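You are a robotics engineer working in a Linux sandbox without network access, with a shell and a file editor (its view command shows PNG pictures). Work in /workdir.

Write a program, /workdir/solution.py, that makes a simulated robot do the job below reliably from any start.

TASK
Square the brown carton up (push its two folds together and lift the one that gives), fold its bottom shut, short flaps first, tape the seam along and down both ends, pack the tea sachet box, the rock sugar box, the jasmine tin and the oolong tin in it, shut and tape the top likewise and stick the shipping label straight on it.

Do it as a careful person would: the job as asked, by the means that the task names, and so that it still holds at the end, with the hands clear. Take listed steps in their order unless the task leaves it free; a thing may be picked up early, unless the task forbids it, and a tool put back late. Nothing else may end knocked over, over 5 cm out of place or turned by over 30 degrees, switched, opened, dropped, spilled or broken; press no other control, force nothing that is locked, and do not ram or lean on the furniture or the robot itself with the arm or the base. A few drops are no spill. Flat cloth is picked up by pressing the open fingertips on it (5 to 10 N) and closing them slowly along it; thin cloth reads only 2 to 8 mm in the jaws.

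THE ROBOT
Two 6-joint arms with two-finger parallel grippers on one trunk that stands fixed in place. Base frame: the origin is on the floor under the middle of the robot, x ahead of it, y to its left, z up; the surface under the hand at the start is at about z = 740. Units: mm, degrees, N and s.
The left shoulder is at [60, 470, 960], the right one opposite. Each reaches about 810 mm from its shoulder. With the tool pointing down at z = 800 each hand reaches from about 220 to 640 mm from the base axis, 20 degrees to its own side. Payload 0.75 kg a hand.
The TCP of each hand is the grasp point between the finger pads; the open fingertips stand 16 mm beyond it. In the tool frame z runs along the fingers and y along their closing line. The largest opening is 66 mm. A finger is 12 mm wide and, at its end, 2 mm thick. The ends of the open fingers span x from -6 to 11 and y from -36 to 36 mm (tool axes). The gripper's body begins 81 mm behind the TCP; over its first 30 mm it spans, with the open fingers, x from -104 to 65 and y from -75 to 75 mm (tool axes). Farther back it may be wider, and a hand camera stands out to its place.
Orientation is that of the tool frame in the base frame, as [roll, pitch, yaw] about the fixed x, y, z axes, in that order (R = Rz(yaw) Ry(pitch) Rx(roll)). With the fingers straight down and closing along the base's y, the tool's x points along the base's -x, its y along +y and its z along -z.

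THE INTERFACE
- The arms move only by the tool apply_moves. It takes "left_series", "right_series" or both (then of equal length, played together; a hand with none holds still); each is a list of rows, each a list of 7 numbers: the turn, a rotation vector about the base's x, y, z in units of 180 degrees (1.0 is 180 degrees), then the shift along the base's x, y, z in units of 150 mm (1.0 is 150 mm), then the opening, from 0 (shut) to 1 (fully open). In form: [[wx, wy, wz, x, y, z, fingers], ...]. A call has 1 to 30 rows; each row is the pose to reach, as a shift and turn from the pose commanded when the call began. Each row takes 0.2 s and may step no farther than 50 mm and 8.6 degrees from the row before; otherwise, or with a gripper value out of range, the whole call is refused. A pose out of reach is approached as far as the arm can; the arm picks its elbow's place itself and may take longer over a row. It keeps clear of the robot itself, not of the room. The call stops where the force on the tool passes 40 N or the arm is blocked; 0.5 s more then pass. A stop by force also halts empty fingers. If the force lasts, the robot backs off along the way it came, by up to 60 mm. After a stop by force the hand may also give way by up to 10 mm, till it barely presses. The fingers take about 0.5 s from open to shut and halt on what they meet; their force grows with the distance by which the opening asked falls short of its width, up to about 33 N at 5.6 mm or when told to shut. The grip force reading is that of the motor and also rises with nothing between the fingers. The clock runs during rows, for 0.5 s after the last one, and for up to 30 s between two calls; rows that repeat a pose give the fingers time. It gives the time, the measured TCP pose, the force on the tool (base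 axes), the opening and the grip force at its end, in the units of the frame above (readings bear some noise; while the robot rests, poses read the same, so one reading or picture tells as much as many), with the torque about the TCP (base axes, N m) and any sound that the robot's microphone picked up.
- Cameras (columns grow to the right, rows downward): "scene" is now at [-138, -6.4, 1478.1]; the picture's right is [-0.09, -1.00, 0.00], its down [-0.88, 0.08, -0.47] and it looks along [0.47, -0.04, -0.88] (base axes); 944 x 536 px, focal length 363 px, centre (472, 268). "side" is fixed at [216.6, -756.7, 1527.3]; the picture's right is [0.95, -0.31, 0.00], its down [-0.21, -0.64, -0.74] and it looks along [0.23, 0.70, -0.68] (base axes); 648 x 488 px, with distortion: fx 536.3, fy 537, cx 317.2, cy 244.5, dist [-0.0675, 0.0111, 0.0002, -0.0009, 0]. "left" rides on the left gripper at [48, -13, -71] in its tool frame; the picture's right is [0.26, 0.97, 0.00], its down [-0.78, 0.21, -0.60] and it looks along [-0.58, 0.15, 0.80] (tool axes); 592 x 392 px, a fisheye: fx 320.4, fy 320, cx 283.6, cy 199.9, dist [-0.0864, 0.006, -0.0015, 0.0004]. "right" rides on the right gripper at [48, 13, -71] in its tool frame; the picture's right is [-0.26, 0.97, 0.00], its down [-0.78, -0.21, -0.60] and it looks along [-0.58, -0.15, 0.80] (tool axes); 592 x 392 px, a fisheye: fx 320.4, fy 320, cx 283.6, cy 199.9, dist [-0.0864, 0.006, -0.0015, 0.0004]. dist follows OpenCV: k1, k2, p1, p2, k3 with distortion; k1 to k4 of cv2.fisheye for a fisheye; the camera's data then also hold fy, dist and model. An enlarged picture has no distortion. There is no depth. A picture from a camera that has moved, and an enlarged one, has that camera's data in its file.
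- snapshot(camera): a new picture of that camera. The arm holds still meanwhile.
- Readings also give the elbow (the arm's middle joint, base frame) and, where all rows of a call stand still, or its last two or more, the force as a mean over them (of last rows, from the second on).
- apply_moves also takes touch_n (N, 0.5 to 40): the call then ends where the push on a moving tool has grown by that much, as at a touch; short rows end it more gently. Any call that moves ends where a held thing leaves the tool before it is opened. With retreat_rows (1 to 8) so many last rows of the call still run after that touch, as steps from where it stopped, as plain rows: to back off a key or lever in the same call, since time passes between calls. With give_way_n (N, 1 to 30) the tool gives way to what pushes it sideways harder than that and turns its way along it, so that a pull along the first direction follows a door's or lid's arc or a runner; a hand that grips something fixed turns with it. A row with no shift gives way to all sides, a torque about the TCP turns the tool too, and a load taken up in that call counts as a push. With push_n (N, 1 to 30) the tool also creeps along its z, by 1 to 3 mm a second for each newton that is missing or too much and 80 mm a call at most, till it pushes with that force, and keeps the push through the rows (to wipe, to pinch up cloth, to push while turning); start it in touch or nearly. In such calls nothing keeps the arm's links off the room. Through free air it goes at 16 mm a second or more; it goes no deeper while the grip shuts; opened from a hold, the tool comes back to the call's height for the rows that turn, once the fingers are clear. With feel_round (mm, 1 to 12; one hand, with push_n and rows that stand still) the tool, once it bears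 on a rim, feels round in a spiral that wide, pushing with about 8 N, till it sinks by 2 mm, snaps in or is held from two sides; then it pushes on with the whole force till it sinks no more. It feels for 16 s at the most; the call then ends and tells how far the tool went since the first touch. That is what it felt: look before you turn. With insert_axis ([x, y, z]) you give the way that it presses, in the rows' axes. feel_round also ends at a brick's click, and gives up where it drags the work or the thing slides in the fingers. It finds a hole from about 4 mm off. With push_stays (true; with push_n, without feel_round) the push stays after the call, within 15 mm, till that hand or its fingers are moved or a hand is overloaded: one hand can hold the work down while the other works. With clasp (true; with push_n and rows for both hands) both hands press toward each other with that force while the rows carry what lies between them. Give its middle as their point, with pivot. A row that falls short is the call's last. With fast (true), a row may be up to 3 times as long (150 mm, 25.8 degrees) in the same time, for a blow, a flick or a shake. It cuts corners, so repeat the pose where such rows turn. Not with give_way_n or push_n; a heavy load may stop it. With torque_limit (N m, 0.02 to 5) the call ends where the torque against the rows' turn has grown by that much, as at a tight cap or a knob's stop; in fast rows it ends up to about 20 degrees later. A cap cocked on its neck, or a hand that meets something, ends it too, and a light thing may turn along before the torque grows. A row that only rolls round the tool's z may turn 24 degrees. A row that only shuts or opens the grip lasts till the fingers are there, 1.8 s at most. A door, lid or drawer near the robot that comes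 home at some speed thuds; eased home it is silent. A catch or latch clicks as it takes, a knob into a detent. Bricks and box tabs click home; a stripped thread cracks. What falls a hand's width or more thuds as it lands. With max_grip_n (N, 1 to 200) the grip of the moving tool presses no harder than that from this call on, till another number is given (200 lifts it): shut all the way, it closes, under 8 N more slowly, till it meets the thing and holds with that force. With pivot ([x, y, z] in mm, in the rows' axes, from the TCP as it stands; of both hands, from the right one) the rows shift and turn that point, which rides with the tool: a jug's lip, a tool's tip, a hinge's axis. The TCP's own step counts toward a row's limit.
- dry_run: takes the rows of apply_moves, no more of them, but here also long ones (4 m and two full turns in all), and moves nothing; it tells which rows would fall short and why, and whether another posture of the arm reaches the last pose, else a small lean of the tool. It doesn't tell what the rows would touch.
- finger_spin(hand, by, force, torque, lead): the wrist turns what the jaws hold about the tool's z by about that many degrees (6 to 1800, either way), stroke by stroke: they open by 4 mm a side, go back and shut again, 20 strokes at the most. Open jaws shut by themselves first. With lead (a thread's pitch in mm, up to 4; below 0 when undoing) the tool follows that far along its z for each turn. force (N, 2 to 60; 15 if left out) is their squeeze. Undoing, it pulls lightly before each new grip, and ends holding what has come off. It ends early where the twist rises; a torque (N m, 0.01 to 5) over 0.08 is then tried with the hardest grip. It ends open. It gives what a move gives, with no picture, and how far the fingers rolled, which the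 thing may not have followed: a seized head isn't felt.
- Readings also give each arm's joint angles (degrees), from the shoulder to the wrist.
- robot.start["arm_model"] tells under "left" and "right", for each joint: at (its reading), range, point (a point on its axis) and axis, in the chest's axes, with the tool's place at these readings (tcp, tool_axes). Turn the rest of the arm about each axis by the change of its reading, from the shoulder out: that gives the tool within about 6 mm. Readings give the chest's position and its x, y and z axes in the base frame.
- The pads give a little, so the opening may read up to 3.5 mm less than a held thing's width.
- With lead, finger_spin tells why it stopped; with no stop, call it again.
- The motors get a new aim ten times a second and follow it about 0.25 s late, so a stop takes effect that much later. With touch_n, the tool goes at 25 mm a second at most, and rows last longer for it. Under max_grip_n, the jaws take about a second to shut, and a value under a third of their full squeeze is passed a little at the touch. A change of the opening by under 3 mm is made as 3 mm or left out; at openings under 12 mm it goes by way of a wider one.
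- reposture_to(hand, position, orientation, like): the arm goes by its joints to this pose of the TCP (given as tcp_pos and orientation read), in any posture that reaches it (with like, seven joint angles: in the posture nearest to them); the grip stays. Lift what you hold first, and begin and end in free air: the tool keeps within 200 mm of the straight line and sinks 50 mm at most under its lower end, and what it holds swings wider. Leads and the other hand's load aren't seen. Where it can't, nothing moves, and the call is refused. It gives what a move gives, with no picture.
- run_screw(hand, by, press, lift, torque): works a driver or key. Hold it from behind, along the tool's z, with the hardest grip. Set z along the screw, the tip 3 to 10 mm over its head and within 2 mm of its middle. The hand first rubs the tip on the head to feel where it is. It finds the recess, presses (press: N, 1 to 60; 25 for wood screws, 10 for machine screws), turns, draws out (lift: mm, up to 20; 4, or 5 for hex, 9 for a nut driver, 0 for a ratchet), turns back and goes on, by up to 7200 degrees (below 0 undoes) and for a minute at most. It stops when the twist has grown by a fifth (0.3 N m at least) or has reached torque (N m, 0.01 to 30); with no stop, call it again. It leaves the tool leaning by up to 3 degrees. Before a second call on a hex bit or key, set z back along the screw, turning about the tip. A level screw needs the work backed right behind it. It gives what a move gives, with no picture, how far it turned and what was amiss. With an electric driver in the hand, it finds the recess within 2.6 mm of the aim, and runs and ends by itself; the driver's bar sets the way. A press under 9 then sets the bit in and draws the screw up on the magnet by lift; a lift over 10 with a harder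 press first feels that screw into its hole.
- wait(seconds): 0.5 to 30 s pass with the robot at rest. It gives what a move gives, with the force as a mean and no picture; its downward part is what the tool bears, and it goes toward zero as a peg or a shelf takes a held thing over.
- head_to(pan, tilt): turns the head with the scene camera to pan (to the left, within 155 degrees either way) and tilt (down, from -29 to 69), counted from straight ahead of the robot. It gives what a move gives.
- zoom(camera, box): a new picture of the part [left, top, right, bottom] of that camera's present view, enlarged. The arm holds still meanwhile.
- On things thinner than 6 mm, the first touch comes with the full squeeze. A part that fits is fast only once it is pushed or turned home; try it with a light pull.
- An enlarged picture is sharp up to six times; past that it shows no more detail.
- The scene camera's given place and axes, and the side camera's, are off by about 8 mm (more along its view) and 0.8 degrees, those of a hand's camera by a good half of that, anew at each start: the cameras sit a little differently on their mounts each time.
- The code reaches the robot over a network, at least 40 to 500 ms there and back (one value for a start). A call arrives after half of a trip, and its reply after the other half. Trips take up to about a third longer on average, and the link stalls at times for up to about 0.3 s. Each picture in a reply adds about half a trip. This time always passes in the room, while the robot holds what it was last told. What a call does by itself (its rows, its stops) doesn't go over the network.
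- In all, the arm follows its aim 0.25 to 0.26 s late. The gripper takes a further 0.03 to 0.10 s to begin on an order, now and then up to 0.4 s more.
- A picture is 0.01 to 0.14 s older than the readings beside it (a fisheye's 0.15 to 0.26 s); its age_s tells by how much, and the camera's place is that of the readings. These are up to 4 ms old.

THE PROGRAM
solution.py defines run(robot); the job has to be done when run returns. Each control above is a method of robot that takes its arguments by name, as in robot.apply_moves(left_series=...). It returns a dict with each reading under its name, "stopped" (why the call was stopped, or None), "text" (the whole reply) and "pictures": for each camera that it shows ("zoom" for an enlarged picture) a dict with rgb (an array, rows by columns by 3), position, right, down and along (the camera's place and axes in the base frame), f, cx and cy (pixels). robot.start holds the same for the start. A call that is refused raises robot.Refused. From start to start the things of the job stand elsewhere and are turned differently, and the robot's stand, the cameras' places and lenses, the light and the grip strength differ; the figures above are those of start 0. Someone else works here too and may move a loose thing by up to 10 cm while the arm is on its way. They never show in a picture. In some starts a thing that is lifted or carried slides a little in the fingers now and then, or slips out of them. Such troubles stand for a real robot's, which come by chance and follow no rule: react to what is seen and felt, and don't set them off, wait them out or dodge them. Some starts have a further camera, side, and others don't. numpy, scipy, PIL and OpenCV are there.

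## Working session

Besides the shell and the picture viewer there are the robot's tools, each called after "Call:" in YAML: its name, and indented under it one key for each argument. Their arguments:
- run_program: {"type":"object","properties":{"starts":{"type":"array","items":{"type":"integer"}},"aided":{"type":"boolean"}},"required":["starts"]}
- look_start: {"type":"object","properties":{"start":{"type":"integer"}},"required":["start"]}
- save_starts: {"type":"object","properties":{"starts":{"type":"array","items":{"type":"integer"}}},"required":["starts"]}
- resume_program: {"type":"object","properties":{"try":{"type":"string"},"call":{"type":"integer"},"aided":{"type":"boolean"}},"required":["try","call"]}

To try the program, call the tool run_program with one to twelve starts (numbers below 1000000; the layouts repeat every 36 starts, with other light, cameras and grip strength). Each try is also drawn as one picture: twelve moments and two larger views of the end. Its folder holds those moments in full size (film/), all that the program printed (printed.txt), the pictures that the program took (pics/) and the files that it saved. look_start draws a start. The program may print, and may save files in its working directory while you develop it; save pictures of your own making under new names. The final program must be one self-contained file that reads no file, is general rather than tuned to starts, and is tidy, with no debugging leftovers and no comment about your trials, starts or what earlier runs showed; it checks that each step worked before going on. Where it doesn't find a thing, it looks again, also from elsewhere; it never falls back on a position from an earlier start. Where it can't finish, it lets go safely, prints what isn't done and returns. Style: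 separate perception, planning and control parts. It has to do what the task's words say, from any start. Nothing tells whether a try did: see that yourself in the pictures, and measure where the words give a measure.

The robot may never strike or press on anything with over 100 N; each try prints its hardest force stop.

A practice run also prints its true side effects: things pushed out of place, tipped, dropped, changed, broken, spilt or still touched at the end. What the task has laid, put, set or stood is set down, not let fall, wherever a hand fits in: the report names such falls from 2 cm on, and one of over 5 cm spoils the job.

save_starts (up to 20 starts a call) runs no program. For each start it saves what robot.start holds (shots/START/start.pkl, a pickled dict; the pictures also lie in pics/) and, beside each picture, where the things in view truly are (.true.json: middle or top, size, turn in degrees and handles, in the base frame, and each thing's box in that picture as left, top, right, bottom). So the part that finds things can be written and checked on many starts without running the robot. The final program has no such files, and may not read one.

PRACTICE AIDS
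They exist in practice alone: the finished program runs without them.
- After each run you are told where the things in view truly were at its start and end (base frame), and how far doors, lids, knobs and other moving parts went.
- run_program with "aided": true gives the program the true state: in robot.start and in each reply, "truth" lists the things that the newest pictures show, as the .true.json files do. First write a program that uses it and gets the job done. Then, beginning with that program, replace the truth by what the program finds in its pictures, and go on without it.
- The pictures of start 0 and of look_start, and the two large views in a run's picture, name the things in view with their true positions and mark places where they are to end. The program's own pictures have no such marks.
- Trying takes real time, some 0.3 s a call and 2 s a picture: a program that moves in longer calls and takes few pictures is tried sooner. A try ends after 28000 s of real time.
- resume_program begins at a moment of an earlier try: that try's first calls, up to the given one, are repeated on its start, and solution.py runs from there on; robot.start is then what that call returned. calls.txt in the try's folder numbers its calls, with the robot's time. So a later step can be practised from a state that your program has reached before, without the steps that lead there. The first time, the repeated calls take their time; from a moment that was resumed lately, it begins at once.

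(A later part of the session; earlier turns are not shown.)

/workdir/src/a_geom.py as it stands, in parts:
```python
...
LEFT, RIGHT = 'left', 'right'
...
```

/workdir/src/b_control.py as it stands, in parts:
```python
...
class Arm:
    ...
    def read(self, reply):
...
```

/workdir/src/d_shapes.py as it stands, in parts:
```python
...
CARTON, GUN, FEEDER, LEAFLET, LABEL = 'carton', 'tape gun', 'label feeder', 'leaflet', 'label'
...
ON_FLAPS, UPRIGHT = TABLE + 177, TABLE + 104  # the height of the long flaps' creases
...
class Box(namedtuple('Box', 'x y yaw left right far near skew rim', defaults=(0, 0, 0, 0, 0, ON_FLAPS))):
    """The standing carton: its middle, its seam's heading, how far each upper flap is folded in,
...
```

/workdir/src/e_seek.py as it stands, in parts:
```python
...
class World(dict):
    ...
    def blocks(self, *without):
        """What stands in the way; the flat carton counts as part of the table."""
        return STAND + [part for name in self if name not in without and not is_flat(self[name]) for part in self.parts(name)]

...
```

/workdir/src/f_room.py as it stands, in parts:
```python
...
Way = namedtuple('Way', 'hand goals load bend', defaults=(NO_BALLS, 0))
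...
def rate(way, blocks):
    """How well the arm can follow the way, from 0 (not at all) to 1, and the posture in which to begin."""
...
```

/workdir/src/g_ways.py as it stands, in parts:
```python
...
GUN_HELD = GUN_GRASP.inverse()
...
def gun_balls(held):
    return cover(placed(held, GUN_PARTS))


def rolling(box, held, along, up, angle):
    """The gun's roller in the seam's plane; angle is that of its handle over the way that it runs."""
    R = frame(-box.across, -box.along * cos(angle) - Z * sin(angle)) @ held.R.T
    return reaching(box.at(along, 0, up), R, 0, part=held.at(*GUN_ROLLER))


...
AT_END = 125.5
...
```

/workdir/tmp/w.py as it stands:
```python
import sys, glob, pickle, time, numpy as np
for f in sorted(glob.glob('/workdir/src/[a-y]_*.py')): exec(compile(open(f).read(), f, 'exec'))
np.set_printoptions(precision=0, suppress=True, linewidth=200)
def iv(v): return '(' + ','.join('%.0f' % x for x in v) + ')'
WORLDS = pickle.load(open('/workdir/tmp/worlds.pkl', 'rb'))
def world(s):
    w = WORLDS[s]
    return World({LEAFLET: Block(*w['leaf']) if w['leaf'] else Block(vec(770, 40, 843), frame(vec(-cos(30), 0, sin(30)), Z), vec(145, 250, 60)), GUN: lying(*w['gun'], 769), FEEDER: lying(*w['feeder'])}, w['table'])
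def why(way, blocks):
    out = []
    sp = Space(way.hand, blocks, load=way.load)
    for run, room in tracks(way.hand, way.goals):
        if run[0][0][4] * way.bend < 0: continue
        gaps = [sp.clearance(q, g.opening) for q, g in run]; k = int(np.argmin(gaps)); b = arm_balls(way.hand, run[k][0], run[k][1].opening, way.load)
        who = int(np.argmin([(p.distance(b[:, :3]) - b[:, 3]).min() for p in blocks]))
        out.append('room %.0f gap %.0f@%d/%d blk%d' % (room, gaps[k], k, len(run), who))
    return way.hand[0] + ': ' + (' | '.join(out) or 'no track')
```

```bash
cd /workdir && grep -E "^\[(1[5-9][0-9]|20[0-9])\]" runs/098_start3/sq.txt | head -30; echo; head -12 runs/098_start6/sq.txt; echo; head -20 runs/098_start31/sq.txt; grep -n "TOE\b.*=\|HEEL.*=\|^TIP" src/a_geom.py
```

```text
[159] h7.5 ff0 R15.9 L11.5 gap391.9 FR(-0,-2) FL(0,-2) tab 745.3 745.9
[160] h7.5 ff0 R10.1 L0.1 gap388.7 FR(-2,2) FL(2,10) tab 745.3 745.9
[161] h7.5 ff0 R9.8 L-0.2 gap371.0 FR(-3,0) FL(10,13) tab 745.3 745.9
[162] h7.5 ff10 R13.6 L0.2 gap352.1 FR(-2,-0) FL(-1,-0) tab 745.3 745.9
[163] h7.5 ff20 R18.9 L1.2 gap327.9 FR(-1,-2) FL(0,-3) tab 745.3 745.9
[164] h7.5 ff28 R24.0 L3.0 gap307.3 FR(-0,-2) FL(0,-3) tab 745.3 745.9
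[165] h7.5 ff26 R81.2 L4.2 gap291.1 FR(-1,-2) FL(-1,-2) tab 745.3 745.9
[166] h7.5 ff0 R65.6 L5.2 gap318.6 FR(2,1) FL(0,-2) tab 745.3 745.9
[167] h7.5 ff0 R30.6 L21.2 gap394.2 FR(0,2) FL(-1,-2) tab 745.3 745.9
[168] h6.5 ff0 R18.9 L13.0 gap390.6 FR(1,1) FL(0,1) tab 745.3 745.9
[169] h6.5 ff0 R7.7 L-0.2 gap390.5 FR(-0,5) FL(4,16) tab 745.3 745.9
[170] h6.5 ff0 R7.5 L-0.3 gap375.4 FR(-6,8) FL(14,17) tab 745.3 745.9
[171] h6.5 ff10 R8.6 L0.2 gap359.7 FR(-1,-1) FL(-1,-0) tab 745.3 745.9
[172] h6.5 ff20 R16.9 L1.5 gap336.3 FR(-1,-2) FL(-2,-2) tab 745.3 745.9
[173] h6.5 ff28 R24.0 L2.7 gap317.4 FR(-2,-2) FL(-0,-3) tab 745.3 745.9
[174] h6.5 ff26 R76.9 L3.4 gap295.7 FR(0,-3) FL(0,-1) tab 745.3 745.9
[175] h6.5 ff0 R60.2 L3.9 gap323.8 FR(1,2) FL(-1,-2) tab 745.3 745.9
[176] h6.5 ff0 R25.9 L18.5 gap400.0 FR(1,2) FL(-1,-2) tab 745.3 745.9
[177] h8.5 ff0 R19.6 L13.0 gap395.5 FR(-3,3) FL(0,1) tab 745.3 745.9
[178] h8.5 ff0 R8.7 L0.2 gap395.6 FR(-1,2) FL(3,11) tab 745.3 745.9
[179] h8.5 ff0 R8.0 L-0.1 gap378.8 FR(-4,3) FL(11,14) tab 745.3 745.9
[180] h8.5 ff10 R9.6 L1.3 gap361.8 FR(-0,-2) FL(-1,-1) tab 745.3 745.9
[181] h8.5 ff20 R16.4 L2.9 gap339.0 FR(-1,-1) FL(-0,-1) tab 745.3 745.9
[182] h8.5 ff28 R24.1 L4.2 gap318.4 FR(-0,-2) FL(-2,-2) tab 745.3 745.9
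[183] h8.5 ff26 R80.9 L4.6 gap297.6 FR(0,-3) FL(-0,-2) tab 745.3 745.9
[184] h8.5 ff0 R63.2 L5.1 gap326.9 FR(1,2) FL(-0,-2) tab 745.3 745.9
[185] h8.5 ff0 R29.3 L19.4 gap402.3 FR(1,1) FL(-3,-2) tab 745.3 745.9
[186] h7.0 ff0 R19.3 L12.4 gap399.1 FR(-1,1) FL(-1,1) tab 745.3 745.9
[187] h7.0 ff0 R7.2 L-0.2 gap399.5 FR(-3,5) FL(4,12) tab 745.3 745.9
[188] h7.0 ff0 R7.2 L-0.3 gap382.5 FR(-5,6) FL(11,15) tab 745.3 745.9

[231] h7.5 ff0 R19.2 L7.3 gap395.1 FR(-0,-3) FL(1,-2) tab 743.1 742.6
[232] h7.5 ff0 R8.7 L0.0 gap387.4 FR(-1,2) FL(5,11) tab 743.1 742.6
[233] h7.5 ff0 R6.8 L-0.3 gap364.9 FR(-2,2) FL(13,14) tab 743.1 742.6
[234] h7.5 ff10 R6.1 L-0.0 gap362.8 FR(-16,2) FL(8,2) tab 743.1 742.6
[235] h7.5 ff20 R6.6 L0.4 gap362.3 FR(-25,2) FL(21,-2) tab 743.1 742.6
[236] h7.5 ff28 R7.3 L1.0 gap361.9 FR(-35,2) FL(32,-3) tab 743.1 742.6
[237] h7.5 ff26 R61.7 L2.1 gap349.9 FR(-27,6) FL(29,-3) tab 743.1 742.6

[200] h7.5 ff0 R17.2 L10.7 gap389.1 FR(-1,-3) FL(0,-2) tab 744.1 744.2
[201] h7.5 ff0 R9.0 L-0.2 gap389.9 FR(-1,2) FL(3,8) tab 744.1 744.2
[202] h7.5 ff0 R9.7 L-0.3 gap370.5 FR(-1,1) FL(14,16) tab 744.1 744.2
[203] h7.5 ff10 R11.5 L0.5 gap355.2 FR(-3,2) FL(-1,-1) tab 744.1 744.2
[204] h7.5 ff20 R14.6 L7.2 gap330.6 FR(-1,0) FL(-2,-2) tab 744.1 744.2
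[205] h7.5 ff28 R17.4 L14.6 gap311.6 FR(-2,-1) FL(-1,-2) tab 744.1 744.2
[206] h7.5 ff26 R64.7 L16.1 gap304.9 FR(-0,-3) FL(-1,-2) tab 744.1 744.2
[207] h7.5 ff0 R58.4 L16.8 gap326.8 FR(-0,0) FL(-0,-2) tab 744.1 744.2
[208] h7.5 ff0 R29.8 L20.5 gap394.5 FR(0,2) FL(-1,-2) tab 744.1 744.2
[209] h6.5 ff0 R18.9 L12.7 gap390.1 FR(-0,2) FL(2,1) tab 744.1 744.2
[210] h6.5 ff0 R6.6 L-0.5 gap390.9 FR(-1,1) FL(3,15) tab 744.1 744.2
[211] h6.5 ff0 R6.1 L-0.5 gap372.4 FR(-3,2) FL(16,16) tab 744.1 744.2
[212] h6.5 ff10 R8.4 L0.6 gap357.4 FR(-1,-1) FL(-1,-2) tab 744.1 744.2
[213] h6.5 ff20 R11.0 L6.0 gap337.6 FR(-1,-0) FL(-1,-2) tab 744.1 744.2
[214] h6.5 ff28 R12.6 L13.2 gap319.7 FR(-1,0) FL(-0,-2) tab 744.1 744.2
[215] h6.5 ff26 R61.3 L14.4 gap307.4 FR(0,-3) FL(-0,-3) tab 744.1 744.2
[216] h6.5 ff0 R54.9 L15.5 gap329.5 FR(1,0) FL(-0,-2) tab 744.1 744.2
[217] h6.5 ff0 R25.9 L20.5 gap397.1 FR(0,2) FL(-3,-2) tab 744.1 744.2
[218] h8.5 ff0 R21.2 L12.3 gap392.7 FR(-0,1) FL(3,2) tab 744.1 744.2
[219] h8.5 ff0 R7.7 L-0.4 gap391.1 FR(-2,2) FL(6,18) tab 744.1 744.2
35:TIP = np.array([0, 0, 16.0])
36:TOE = np.array([-6, 0, 16.0])    # the fingertips' corner on their straight side
37:HEEL = np.array([6, 0, 16.0])    # and on their tapered side
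```

```bash
cd /workdir && cat > tmp/t1.py <<'EOF'
exec(open('tmp/w.py').read())
import pickle
def stations(sl):
    return [(-170, 80, 110), (-150, -45, sl), (-135, -50, sl), (-AT_END, -5, sl), (-127, 12, (sl+116)/2), (-119, 23, 108), (-95, 22, 90)]
for s in (6, 2, 26):
  w = world(s); blocks = w.blocks(GUN)
  for rim in (ON_FLAPS, UPRIGHT):
    for x, y, yaw in ((340,-20,142), (360,-20,142), (375,-20,142), (360,0,135), (360,-20,150), (360,-20,125)):
        box = Box(x, y, yaw, 90, 90, 90, 90, 0, rim); out = []
        for sl in (165, 155, 145, 135, 124):
            way = Way(RIGHT, [rolling(box, GUN_HELD, *st) for st in stations(sl)], gun_balls(GUN_HELD), -1)
            out.append('%d:%.2f' % (sl, rate(way, blocks)[0]))
        way = Way(RIGHT, [rolling(box, GUN_HELD, *st) for st in stations(150)], gun_balls(GUN_HELD), -1)
        print(s, rim, (x, y, yaw), ' '.join(out), why(way, blocks))
EOF
OMP_NUM_THREADS=1 python3 tmp/t1.py; cat runs/098_start6/roll.txt | head -24
```

```text
6 917.0 (340, -20, 142) 165:0.00 155:0.81 145:1.00 135:1.00 124:1.00 r: room 13 gap 19@12/31 blk4
6 917.0 (360, -20, 142) 165:0.00 155:0.77 145:1.00 135:1.00 124:1.00 r: room 14 gap 18@12/31 blk4
6 917.0 (375, -20, 142) 165:0.00 155:0.75 145:1.00 135:1.00 124:1.00 r: room 14 gap 17@12/31 blk4
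6 917.0 (360, 0, 135) 165:0.00 155:0.63 145:1.00 135:1.00 124:1.00 r: room 12 gap 14@12/31 blk4
6 917.0 (360, -20, 150) 165:0.26 155:1.00 145:1.00 135:1.00 124:1.00 r: room 16 gap 40@12/31 blk4
6 917.0 (360, -20, 125) 165:0.00 155:0.00 145:0.44 135:1.00 124:1.00 r: room 11 gap -1@13/31 blk5
6 844.0 (340, -20, 142) 165:0.00 155:0.00 145:0.00 135:0.05 124:1.00 r: room 20 gap -23@13/31 blk5
6 844.0 (360, -20, 142) 165:0.00 155:0.00 145:0.00 135:0.00 124:0.99 r: room 18 gap -23@13/31 blk5
6 844.0 (375, -20, 142) 165:0.00 155:0.00 145:0.00 135:0.00 124:0.93 r: room 16 gap -23@13/31 blk5
6 844.0 (360, 0, 135) 165:0.00 155:0.00 145:0.00 135:0.00 124:0.75 r: room 18 gap -23@13/31 blk5
6 844.0 (360, -20, 150) 165:0.00 155:0.00 145:0.44 135:1.00 124:1.00 r: room 11 gap -23@13/31 blk5
6 844.0 (360, -20, 125) 165:0.00 155:0.00 145:0.00 135:0.00 124:0.00 r: room 17 gap -26@12/31 blk4
2 917.0 (340, -20, 142) 165:1.00 155:1.00 145:1.00 135:1.00 124:1.00 r: room 13 gap 64@12/31 blk3
2 917.0 (360, -20, 142) 165:0.51 155:1.00 145:1.00 135:1.00 124:1.00 r: room 14 gap 46@12/31 blk3
2 917.0 (375, -20, 142) 165:0.00 155:1.00 145:1.00 135:1.00 124:1.00 r: room 14 gap 33@12/31 blk3
2 917.0 (360, 0, 135) 165:1.00 155:1.00 145:1.00 135:1.00 124:1.00 r: room 12 gap 68@12/31 blk3
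2 917.0 (360, -20, 150) 165:0.00 155:1.00 145:1.00 135:1.00 124:1.00 r: room 16 gap 27@12/31 blk3
2 917.0 (360, -20, 125) 165:1.00 155:1.00 145:1.00 135:1.00 124:1.00 r: room 11 gap 73@12/31 blk4
2 844.0 (340, -20, 142) 165:0.00 155:1.00 145:1.00 135:1.00 124:1.00 r: room 20 gap 27@12/31 blk3
2 844.0 (360, -20, 142) 165:0.00 155:0.22 145:1.00 135:1.00 124:1.00 r: room 18 gap 10@12/31 blk3
2 844.0 (375, -20, 142) 165:0.00 155:0.00 145:0.48 135:1.00 124:1.00 r: room 16 gap -3@12/31 blk3
2 844.0 (360, 0, 135) 165:0.00 155:1.00 145:1.00 135:1.00 124:1.00 r: room 18 gap 31@12/31 blk3
2 844.0 (360, -20, 150) 165:0.00 155:0.00 145:0.10 135:1.00 124:1.00 r: room 11 gap -9@12/31 blk3
2 844.0 (360, -20, 125) 165:0.00 155:1.00 145:1.00 135:1.00 124:1.00 r: room 17 gap 29@12/31 blk4
26 917.0 (340, -20, 142) 165:0.00 155:0.00 145:0.00 135:0.98 124:1.00 r: room 13 gap -23@13/31 blk5
26 917.0 (360, -20, 142) 165:0.00 155:0.00 145:0.00 135:0.98 124:1.00 r: room 14 gap -23@13/31 blk5
26 917.0 (375, -20, 142) 165:0.00 155:0.00 145:0.00 135:0.98 124:1.00 r: room 14 gap -23@13/31 blk5
26 917.0 (360, 0, 135) 165:0.00 155:0.00 145:0.00 135:0.98 124:1.00 r: room 12 gap -23@13/31 blk5
26 917.0 (360, -20, 150) 165:0.00 155:0.00 145:0.00 135:1.00 124:1.00 r: room 16 gap -20@13/31 blk4
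26 917.0 (360, -20, 125) 165:0.00 155:0.00 145:0.37 135:1.00 124:1.00 r: room 11 gap -2@12/31 blk5
26 844.0 (340, -20, 142) 165:0.00 155:0.00 145:0.00 135:0.00 124:0.00 r: room 20 gap -53@12/31 blk4
26 844.0 (360, -20, 142) 165:0.00 155:0.00 145:0.00 135:0.00 124:0.00 r: room 18 gap -58@13/31 blk4
26 844.0 (375, -20, 142) 165:0.00 155:0.00 145:0.00 135:0.00 124:0.00 r: room 16 gap -58@13/31 blk4
26 844.0 (360, 0, 135) 165:0.00 155:0.00 145:0.00 135:0.00 124:0.00 r: room 18 gap -48@12/31 blk4
26 844.0 (360, -20, 150) 165:0.00 155:0.00 145:0.00 135:0.00 124:0.00 r: room 11 gap -58@13/31 blk4
26 844.0 (360, -20, 125) 165:0.00 155:0.00 145:0.00 135:0.00 124:0.00 r: room 17 gap -11@13/31 blk5
 0  [406] roll at(-121,0,-56) miss(-4,0,1) ff4 F(-4,5,-7) w21.7 TRUE (-124,4,-54) g123 ax -2,0
 0  [407] roll at(-119,-1,-49) miss(-3,1,3) ff4 F(-5,2,-7) w21.7 TRUE (-124,3,-49) g122 ax -2,0
 0  [408] roll at(-119,2,-34) miss(-1,-2,2) ff4 F(-4,0,-8) w21.7 TRUE (-125,6,-35) g121 ax -2,1
 0  [409] roll at(-119,1,-19) miss(-1,-1,1) ff4 F(-3,-1,-6) w21.7 TRUE (-125,6,-20) g121 ax -1,1
 0  [410] roll at(-119,0,-4) miss(-0,-0,-1) ff4 F(-3,-1,-7) w21.7 TRUE (-126,5,-6) g121 ax -2,1
 0  [411] swin at(-135,-1,-46) miss(-0,1,-9) ff0 F(-1,1,-2) w21.7 TRUE (-141,3,-47) g122 ax -2,2
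rip 1  [412] roll at(-119,-2,-52) miss(-7,2,-3) ff6 F(-5,4,-7) w21.7 TRUE (-125,3,-53) g122 ax -2,1
rip 1  [413] roll at(-118,-2,-55) miss(-3,2,-0) ff6 F(-7,4,-6) w21.7 TRUE (-126,2,-57) g121 ax -1,1
rip 1  [414] roll at(-116,-2,-51) miss(-3,2,5) ff6 F(-5,0,-8) w21.7 TRUE (-126,4,-55) g119 ax -3,0
rip 1  [415] roll at(-115,2,-34) miss(-2,-2,2) ff6 F(-4,1,-8) w22.0 TRUE (-124,5,-38) g119 ax -1,1
rip rip 2  [416] roll at(-114,0,-19) miss(-2,-0,1) ff6 F(-4,1,-8) w22.0 TRUE (-125,4,-24) g119 ax -1,1
rip rip 3  [417] roll at(-114,-0,-5) miss(-1,0,0) ff6 F(-4,1,-8) w22.0 TRUE (-124,4,-10) g119 ax -1,1
rip rip 3  [418] swin at(-101,-0,21) miss(-1,0,1) ff0 F(-0,2,-6) w21.7 TRUE (-104,10,24) g89 ax -1,2
rip rip 4  [422] roll at(-104,-4,9) miss(2,3,3) ff7 F(-0,1,6) w21.7 TRUE (-109,5,12) g89 ax -4,1
rip rip 4  [423] roll at(-92,-1,9) miss(2,1,1) ff7 F(-1,1,5) w21.7 TRUE (-95,5,11) g89 ax -2,1
rip rip 5  [424] roll at(-65,1,10) miss(-0,-1,-0) ff7 F(-2,3,6) w21.7 TRUE (-68,6,11) g88 ax -1,1
rip rip 6  [425] roll at(-38,1,10) miss(-2,-0,-0) ff7 F(-0,-0,4) w21.7 TRUE (-41,4,12) g89 ax -0,1
rip rip 7  [429] roll at(-19,-2,8) miss(4,2,2) ff7 F(-2,-2,3) w21.7 TRUE (-23,2,11) g67 ax -2,0
rip rip 8  [430] roll at(12,1,8) miss(3,-1,1) ff7 F(-3,-2,4) w21.7 TRUE (7,5,11) g67 ax -1,-0
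rip rip 9  [431] roll at(48,2,7) miss(2,-2,0) ff7 F(-3,-3,5) w21.7 TRUE (42,4,11) g66 ax 0,-0
rip rip 10  [432] roll at(79,1,8) miss(1,-2,-0) ff7 F(-3,-3,3) w21.7 TRUE (73,3,11) g66 ax -1,0
rip rip 11  [433] roll at(100,1,7) miss(-0,-1,1) ff7 F(-3,-2,3) w21.7 TRUE (95,4,11) g61 ax -1,-0
rip rip 12  [435] swin at(139,-0,-20) miss(-4,1,-0) ff0 F(0,1,-3) w21.7 TRUE (139,3,-16) g22 ax 0,-1
rip rip 12  [436] roll at(138,-0,-20) miss(-3,1,0) ff0 F(-0,0,-3) w21.7 TRUE (139,3,-16) g22 ax 0,-1
```

```bash
cd /workdir && for s in 26 30 2; do echo "## $s"; grep -E "at\(-1[0-9][0-9]" runs/098_start$s/roll.txt | cut -c1-140 | head -36; done
```

```text
## 26
 0  [392] roll at(-120,2,-52) miss(-5,-2,-3) ff4 F(-4,4,-6) w21.8 TRUE (-125,6,-57) g123 ax 3,3
 0  [393] roll at(-118,-1,-47) miss(-4,1,1) ff4 F(-5,4,-8) w21.8 TRUE (-126,9,-55) g122 ax 1,3
 0  [394] roll at(-116,-1,-34) miss(-3,1,2) ff4 F(-1,-1,-8) w21.8 TRUE (-124,13,-44) g121 ax -1,3
 0  [395] roll at(-114,-1,-20) miss(-2,1,2) ff4 F(-3,-1,-8) w21.8 TRUE (-125,13,-30) g120 ax 0,4
 0  [396] roll at(-114,-0,-6) miss(-1,1,1) ff4 F(-3,-0,-8) w21.8 TRUE (-125,14,-17) g119 ax 0,4
 0  [397] swin at(-135,2,-46) miss(-0,-2,-9) ff0 F(-1,2,-2) w22.1 TRUE (-145,17,-56) g120 ax -0,5
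 0  [398] roll at(-115,1,-49) miss(-11,-1,-6) ff6 F(-3,5,-7) w22.1 TRUE (-124,17,-60) g121 ax 0,5
 0  [399] roll at(-115,0,-55) miss(-3,-0,-0) ff6 F(-6,5,-5) w22.1 TRUE (-124,18,-64) g120 ax -1,4
 0  [400] roll at(-111,-1,-49) miss(-5,2,3) ff6 F(-5,1,-7) w22.4 TRUE (-126,17,-64) g118 ax -1,4
 0  [401] roll at(-109,-1,-35) miss(-3,1,3) ff6 F(-4,-1,-7) w22.4 TRUE (-125,18,-51) g117 ax -1,4
 0  [402] roll at(-107,-0,-19) miss(-3,1,1) ff6 F(-3,-0,-7) w22.8 TRUE (-125,20,-35) g117 ax -2,4
 0  [403] roll at(-105,-1,-6) miss(-3,1,1) ff6 F(-3,0,-8) w22.8 TRUE (-126,19,-26) g115 ax -2,4
 0  [404] swin at(-137,6,-46) miss(2,-6,-9) ff0 F(-1,1,-2) w22.1 TRUE (-147,26,-59) g119 ax -2,6
 0  [405] roll at(-115,5,-50) miss(-10,-5,-5) ff7 F(-6,4,-7) w22.1 TRUE (-125,30,-62) g120 ax -3,5
 0  [406] roll at(-113,-0,-53) miss(-6,1,-2) ff7 F(-7,4,-5) w22.4 TRUE (-125,22,-68) g118 ax -3,5
 0  [407] roll at(-105,-0,-47) miss(-9,1,1) ff7 F(-6,5,-6) w23.1 TRUE (-125,23,-68) g116 ax -3,5
 0  [408] roll at(-103,-1,-46) miss(-5,1,0) ff7 F(-6,5,-4) w23.1 TRUE (-125,24,-68) g115 ax -3,5
 0  [411] roll at(-100,-0,-31) miss(-8,1,-1) ff7 F(-5,1,-8) w23.5 TRUE (-125,26,-57) g113 ax -4,5
 0  [418] swin at(-134,2,-48) miss(-1,-2,-7) ff0 F(-1,2,-2) w22.1 TRUE (-145,28,-64) g119 ax -4,6
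 0  [452] roll at(-123,2,-56) miss(-2,-1,1) ff4 F(-5,3,-7) w21.8 TRUE (-125,3,-59) g139 ax -0,-1
 0  [453] roll at(-122,-2,-48) miss(-1,2,2) ff4 F(-5,4,-6) w21.8 TRUE (-126,0,-51) g138 ax -0,-1
 0  [454] roll at(-122,-2,-35) miss(-1,2,3) ff4 F(-4,0,-7) w21.8 TRUE (-125,0,-40) g138 ax -0,-1
 0  [455] roll at(-120,-0,-19) miss(-2,0,1) ff4 F(-4,-1,-8) w22.1 TRUE (-125,2,-24) g137 ax -0,-1
 0  [456] roll at(-119,1,-7) miss(-1,-1,2) ff4 F(-3,-1,-7) w22.1 TRUE (-125,2,-15) g136 ax -0,-1
 0  [457] swin at(-135,3,-45) miss(0,-3,-10) ff0 F(-1,1,-2) w22.1 TRUE (-140,6,-52) g138 ax -1,0
 0  [458] roll at(-120,1,-48) miss(-6,-1,-7) ff6 F(-6,4,-5) w22.1 TRUE (-125,4,-57) g137 ax -0,-1
 0  [459] roll at(-120,1,-53) miss(-2,-0,-2) ff6 F(-7,5,-5) w22.1 TRUE (-125,1,-60) g137 ax -0,-1
 0  [460] roll at(-117,-0,-50) miss(-3,1,4) ff6 F(-7,4,-7) w22.4 TRUE (-125,1,-61) g135 ax -0,-1
 0  [461] roll at(-113,-2,-35) miss(-5,3,3) ff6 F(-4,-0,-7) w22.8 TRUE (-125,1,-52) g134 ax -0,-1
rip 1  [462] roll at(-111,0,-20) miss(-4,-0,2) ff6 F(-4,-1,-6) w23.1 TRUE (-125,2,-41) g132 ax 1,-0
rip rip 2  [463] roll at(-108,1,-6) miss(-3,-1,1) ff6 F(-4,-1,-7) w23.5 TRUE (-125,4,-29) g131 ax 0,0
rip rip 2  [465] swin at(-101,0,22) miss(-1,-0,0) ff0 F(-0,1,-7) w21.8 TRUE (-104,31,16) g89 ax -0,7
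## 30
 0  [441] roll at(-124,1,-57) miss(-1,-1,2) ff4 F(-7,3,-6) w21.6 TRUE (-125,-1,-55) g121 ax -0,1
 0  [442] roll at(-122,-1,-48) miss(-2,1,2) ff4 F(-3,-1,-7) w21.6 TRUE (-125,-1,-49) g120 ax -0,1
 0  [443] roll at(-123,0,-34) miss(-0,-0,2) ff4 F(-3,-0,-8) w21.6 TRUE (-125,2,-34) g120 ax -2,0
 0  [444] roll at(-123,0,-19) miss(-0,-0,1) ff4 F(-5,-1,-8) w21.6 TRUE (-125,0,-19) g119 ax -0,1
 0  [445] roll at(-123,1,-5) miss(0,-1,-0) ff4 F(-3,0,-8) w21.6 TRUE (-125,2,-5) g120 ax -1,1
 0  [446] swin at(-135,1,-44) miss(-0,-1,-11) ff0 F(0,0,-1) w21.6 TRUE (-136,3,-43) g121 ax -2,1
rip 1  [447] roll at(-123,-0,-51) miss(-3,0,-4) ff6 F(-6,4,-6) w21.6 TRUE (-125,1,-51) g120 ax -1,1
rip 1  [448] roll at(-119,-2,-48) miss(-5,3,2) ff6 F(-4,0,-8) w22.0 TRUE (-125,-1,-51) g119 ax -0,1
rip 1  [449] roll at(-116,-0,-34) miss(-4,1,2) ff6 F(-5,1,-8) w22.4 TRUE (-126,0,-41) g117 ax 0,1
rip 1  [450] roll at(-114,0,-18) miss(-4,-0,0) ff6 F(-5,0,-8) w22.4 TRUE (-125,3,-26) g117 ax -1,1
rip 1  [451] roll at(-112,1,-5) miss(-2,-1,0) ff6 F(-5,1,-8) w22.4 TRUE (-126,2,-15) g116 ax -1,1
rip 1  [452] swin at(-101,2,23) miss(-1,-2,-1) ff0 F(-1,1,-7) w21.6 TRUE (-100,6,25) g88 ax -1,1
snap rip 3  [456] roll at(-101,-3,7) miss(-1,3,5) ff7 F(0,1,4) w21.6 TRUE (-99,-3,12) g89 ax -1,-0
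 0  [578] roll at(-124,1,-55) miss(-2,-1,0) ff4 F(-7,3,-6) w21.6 TRUE (-125,1,-51) g122 ax 1,1
 0  [579] roll at(-123,-1,-48) miss(-1,1,2) ff4 F(-2,-0,-8) w21.6 TRUE (-126,-1,-47) g121 ax 2,1
 0  [580] roll at(-123,0,-34) miss(-0,-0,2) ff4 F(-3,0,-8) w21.6 TRUE (-126,-1,-33) g121 ax 2,1
 0  [581] roll at(-123,1,-18) miss(-0,-1,0) ff4 F(-3,1,-7) w21.6 TRUE (-126,2,-17) g120 ax 0,0
 0  [582] roll at(-122,1,-4) miss(-1,-1,-1) ff4 F(-4,0,-7) w21.6 TRUE (-125,2,-3) g121 ax 1,1
 0  [583] swin at(-135,0,-45) miss(0,-0,-10) ff0 F(-1,1,-2) w21.6 TRUE (-139,2,-45) g121 ax 0,2
rip 1  [584] roll at(-122,-0,-52) miss(-3,0,-3) ff6 F(-7,4,-6) w21.6 TRUE (-124,1,-50) g121 ax 1,1
rip 1  [585] roll at(-119,-4,-50) miss(-4,4,4) ff6 F(-4,1,-8) w22.0 TRUE (-125,-1,-53) g120 ax 1,1
rip 1  [586] roll at(-118,1,-33) miss(-3,-1,1) ff6 F(-5,-0,-8) w22.0 TRUE (-125,3,-37) g119 ax 1,1
rip 1  [587] roll at(-116,1,-18) miss(-3,-1,-0) ff6 F(-4,0,-8) w22.0 TRUE (-125,5,-23) g118 ax -0,1
rip 1  [588] roll at(-113,1,-5) miss(-3,-1,-0) ff6 F(-4,0,-7) w22.4 TRUE (-125,5,-13) g117 ax -0,1
rip 1  [589] swin at(-101,1,22) miss(-1,-1,-0) ff0 F(-1,5,-6) w21.6 TRUE (-100,2,25) g89 ax 2,0
snap rip 3  [593] roll at(-103,-6,7) miss(1,6,5) ff7 F(-0,0,3) w21.6 TRUE (-102,-4,12) g89 ax 2,-0
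snap rip 3  [594] roll at(-102,-4,7) miss(-0,4,2) ff7 F(-1,-3,6) w21.6 TRUE (-102,-4,11) g89 ax 2,0
 0  [712] roll at(-125,-2,-64) miss(-0,2,9) ff4 F(-6,4,-7) w21.6 TRUE (-124,0,-63) g121 ax -1,-0
 0  [713] roll at(-124,-3,-63) miss(-1,3,8) ff4 F(-3,1,-8) w21.6 TRUE (-124,-0,-62) g121 ax -2,-1
 0  [714] roll at(-124,-3,-59) miss(-0,3,4) ff4 F(-4,-0,-8) w21.6 TRUE (-124,-1,-58) g121 ax -2,-1
 0  [715] roll at(-124,2,-43) miss(-0,-2,-3) ff4 F(-3,0,-8) w21.6 TRUE (-125,5,-43) g120 ax -2,-1
 0  [716] roll at(-124,1,-31) miss(-0,-1,-1) ff4 F(-4,2,-8) w21.6 TRUE (-123,2,-31) g120 ax -0,0
 0  [717] roll at(-123,0,-17) miss(-1,-0,-1) ff4 F(-3,1,-8) w21.6 TRUE (-125,2,-18) g119 ax -0,-0
 0  [718] roll at(-123,1,-4) miss(0,-1,-1) ff4 F(-3,2,-8) w21.6 TRUE (-125,5,-6) g120 ax -1,0
 0  [719] swin at(-136,1,-45) miss(1,-1,-10) ff0 F(-0,1,-3) w21.6 TRUE (-136,4,-44) g121 ax -1,1
rip 1  [720] roll at(-124,0,-51) miss(-1,-0,-4) ff6 F(-7,3,-6) w21.6 TRUE (-125,3,-52) g120 ax -1,-0
## 2
 0  [603] roll at(-124,0,-57) miss(-2,-0,2) ff4 F(-4,4,-5) w21.6 TRUE (-126,-4,-52) g123 ax -3,-2
 0  [604] roll at(-122,-2,-50) miss(-2,2,4) ff4 F(-2,1,-9) w21.6 TRUE (-127,-5,-47) g122 ax -3,-2
 0  [605] roll at(-122,-1,-33) miss(-1,1,1) ff4 F(-3,-1,-7) w21.6 TRUE (-126,-2,-30) g122 ax -4,-2
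 0  [606] roll at(-122,1,-18) miss(-0,-1,0) ff4 F(-4,-0,-8) w21.6 TRUE (-126,-0,-16) g122 ax -4,-2
 0  [607] roll at(-118,2,1) miss(-4,-1,-6) ff4 F(-2,-1,-6) w21.9 TRUE (-122,-2,4) g123 ax -2,-1
 0  [608] roll at(-115,3,4) miss(-4,-3,-9) ff4 F(-5,5,-2) w21.9 TRUE (-119,3,5) g123 ax -4,-1
rip 1  [609] roll at(-114,3,4) miss(-2,-3,-9) ff4 F(-6,4,1) w21.9 TRUE (-118,3,7) g124 ax -5,0
rip 1  [610] swin at(-104,-5,20) miss(2,5,2) ff0 F(-2,4,-5) w21.6 TRUE (-107,-6,26) g89 ax -5,-1
rip 1  [614] roll at(-104,-7,6) miss(2,7,6) ff7 F(0,1,4) w21.6 TRUE (-103,-7,12) g90 ax -2,-1
rip 1  [615] roll at(-105,-4,5) miss(3,4,3) ff7 F(-1,-4,9) w21.6 TRUE (-103,-4,11) g91 ax -4,-1
 0  [680] roll at(-120,1,-56) miss(-6,-1,1) ff4 F(-5,4,-6) w21.6 TRUE (-126,4,-57) g122 ax -0,1
 0  [681] roll at(-118,-0,-49) miss(-3,1,3) ff4 F(-5,4,-6) w21.6 TRUE (-126,3,-52) g121 ax -0,1
 0  [682] roll at(-117,-3,-36) miss(-2,3,4) ff4 F(-3,-1,-7) w21.6 TRUE (-126,2,-39) g120 ax 0,1
 0  [683] roll at(-117,0,-20) miss(-1,-0,2) ff4 F(-3,-0,-8) w21.6 TRUE (-125,4,-23) g120 ax 0,1
 0  [684] roll at(-117,0,-5) miss(-0,-0,0) ff4 F(-3,0,-7) w21.6 TRUE (-126,3,-9) g120 ax 0,1
 0  [685] swin at(-135,1,-46) miss(0,-1,-9) ff0 F(-0,-1,-1) w21.6 TRUE (-142,6,-47) g121 ax -1,1
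 0  [686] roll at(-118,1,-51) miss(-8,-0,-4) ff5 F(-4,4,-6) w21.6 TRUE (-125,5,-54) g121 ax 1,1
 0  [687] roll at(-117,0,-53) miss(-3,-0,-2) ff5 F(-6,5,-6) w21.6 TRUE (-126,5,-57) g120 ax -0,1
 0  [688] roll at(-116,-2,-48) miss(-2,2,2) ff5 F(-7,2,-7) w21.9 TRUE (-125,3,-51) g120 ax 0,1
rip 1  [689] roll at(-113,-1,-34) miss(-3,1,2) ff5 F(-5,1,-7) w22.1 TRUE (-126,5,-41) g119 ax 0,1
rip 1  [690] roll at(-112,1,-19) miss(-2,-0,1) ff5 F(-3,-1,-7) w22.1 TRUE (-125,5,-27) g118 ax 0,1
rip rip 2  [691] roll at(-110,1,-5) miss(-2,-0,0) ff5 F(-5,-0,-7) w22.4 TRUE (-125,5,-15) g117 ax 0,1
rip rip 2  [692] swin at(-101,3,20) miss(-1,-3,2) ff0 F(-2,5,-4) w21.6 TRUE (-109,12,21) g88 ax -1,2
rip rip 3  [696] roll at(-107,-0,5) miss(5,0,7) ff7 F(-0,-0,2) w21.6 TRUE (-113,4,10) g88 ax -0,0
rip rip 4  [697] roll at(-117,-4,-7) miss(15,3,14) ff7 F(-4,2,-1) w21.9 TRUE (-125,0,-2) g85 ax 2,-1
rip rip 4  [698] roll at(-112,-5,-22) miss(10,4,19) ff7 F(-4,-0,-2) w21.9 TRUE (-125,-1,-17) g83 ax 1,-2
```

```bash
cd /workdir && grep -A8 "\[465\]" runs/098_start26/roll.txt | cut -c1-140; grep -E "^==|TROUBLE|GAVE|gauge|tape end|snap" runs/098_start26/log.txt | cut -c1-200 | tail -22
```

```text
rip rip 2  [465] swin at(-101,0,22) miss(-1,-0,0) ff0 F(-0,1,-7) w21.8 TRUE (-104,31,16) g89 ax -0,7
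== 0 look the table over done, ck 82, t 0 cpu 33
== 1 clear the goods out of the way done, ck 109, t 0 cpu 3
== 2 square the carton up done, ck 188, t 0 cpu 15
== 3 stand it bottom up done, ck 222, t 0 cpu 6
  [266] TROUBLE there is no room for the arms @ persist:2044 shut_bottom:2334 approach:1990
== 4 fold its bottom shut done, ck 346, t 0 cpu 19
  [367] gauge p(0,0,-4) turn(-1,0,0) 0.60/595 true roller err(3,-3,0) turn(-7,-1,-0)
  [389] gauge p(2,0,-5) turn(-3,-0,1) 0.67/750 true roller err(2,-5,3) turn(-3,-0,-0)
  [418] TROUBLE the tape does not stick @ persist:2044 tape:2482 run_tape:2509 start_tape:2536
  [427] gauge p(8,-0,-0) turn(-1,-5,1) 0.60/645 true roller err(1,-14,9) turn(-2,-2,-3)
  [448] gauge p(7,-2,5) turn(-2,-9,-1) 0.67/740 true roller err(1,-3,-3) turn(-0,1,-0)
  [468] gauge p(10,0,15) turn(1,-17,1) 0.61/550 true roller err(0,-6,6) turn(5,-1,0)
  [468] TROUBLE the right arm cannot reach [ 452.  -69. 1140.] @ persist:2044 tape:2482 run_tape:2512 roll:2447
  [477] gauge p(11,1,13) turn(0,-17,1) 0.61/565 true roller err(1,-7,6) turn(2,-1,-1)
  [477] TROUBLE there is no room for the arms @ persist:2044 tape:2473 approach:1990
GAVE UP tape the bottom there is no room for the arms
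```

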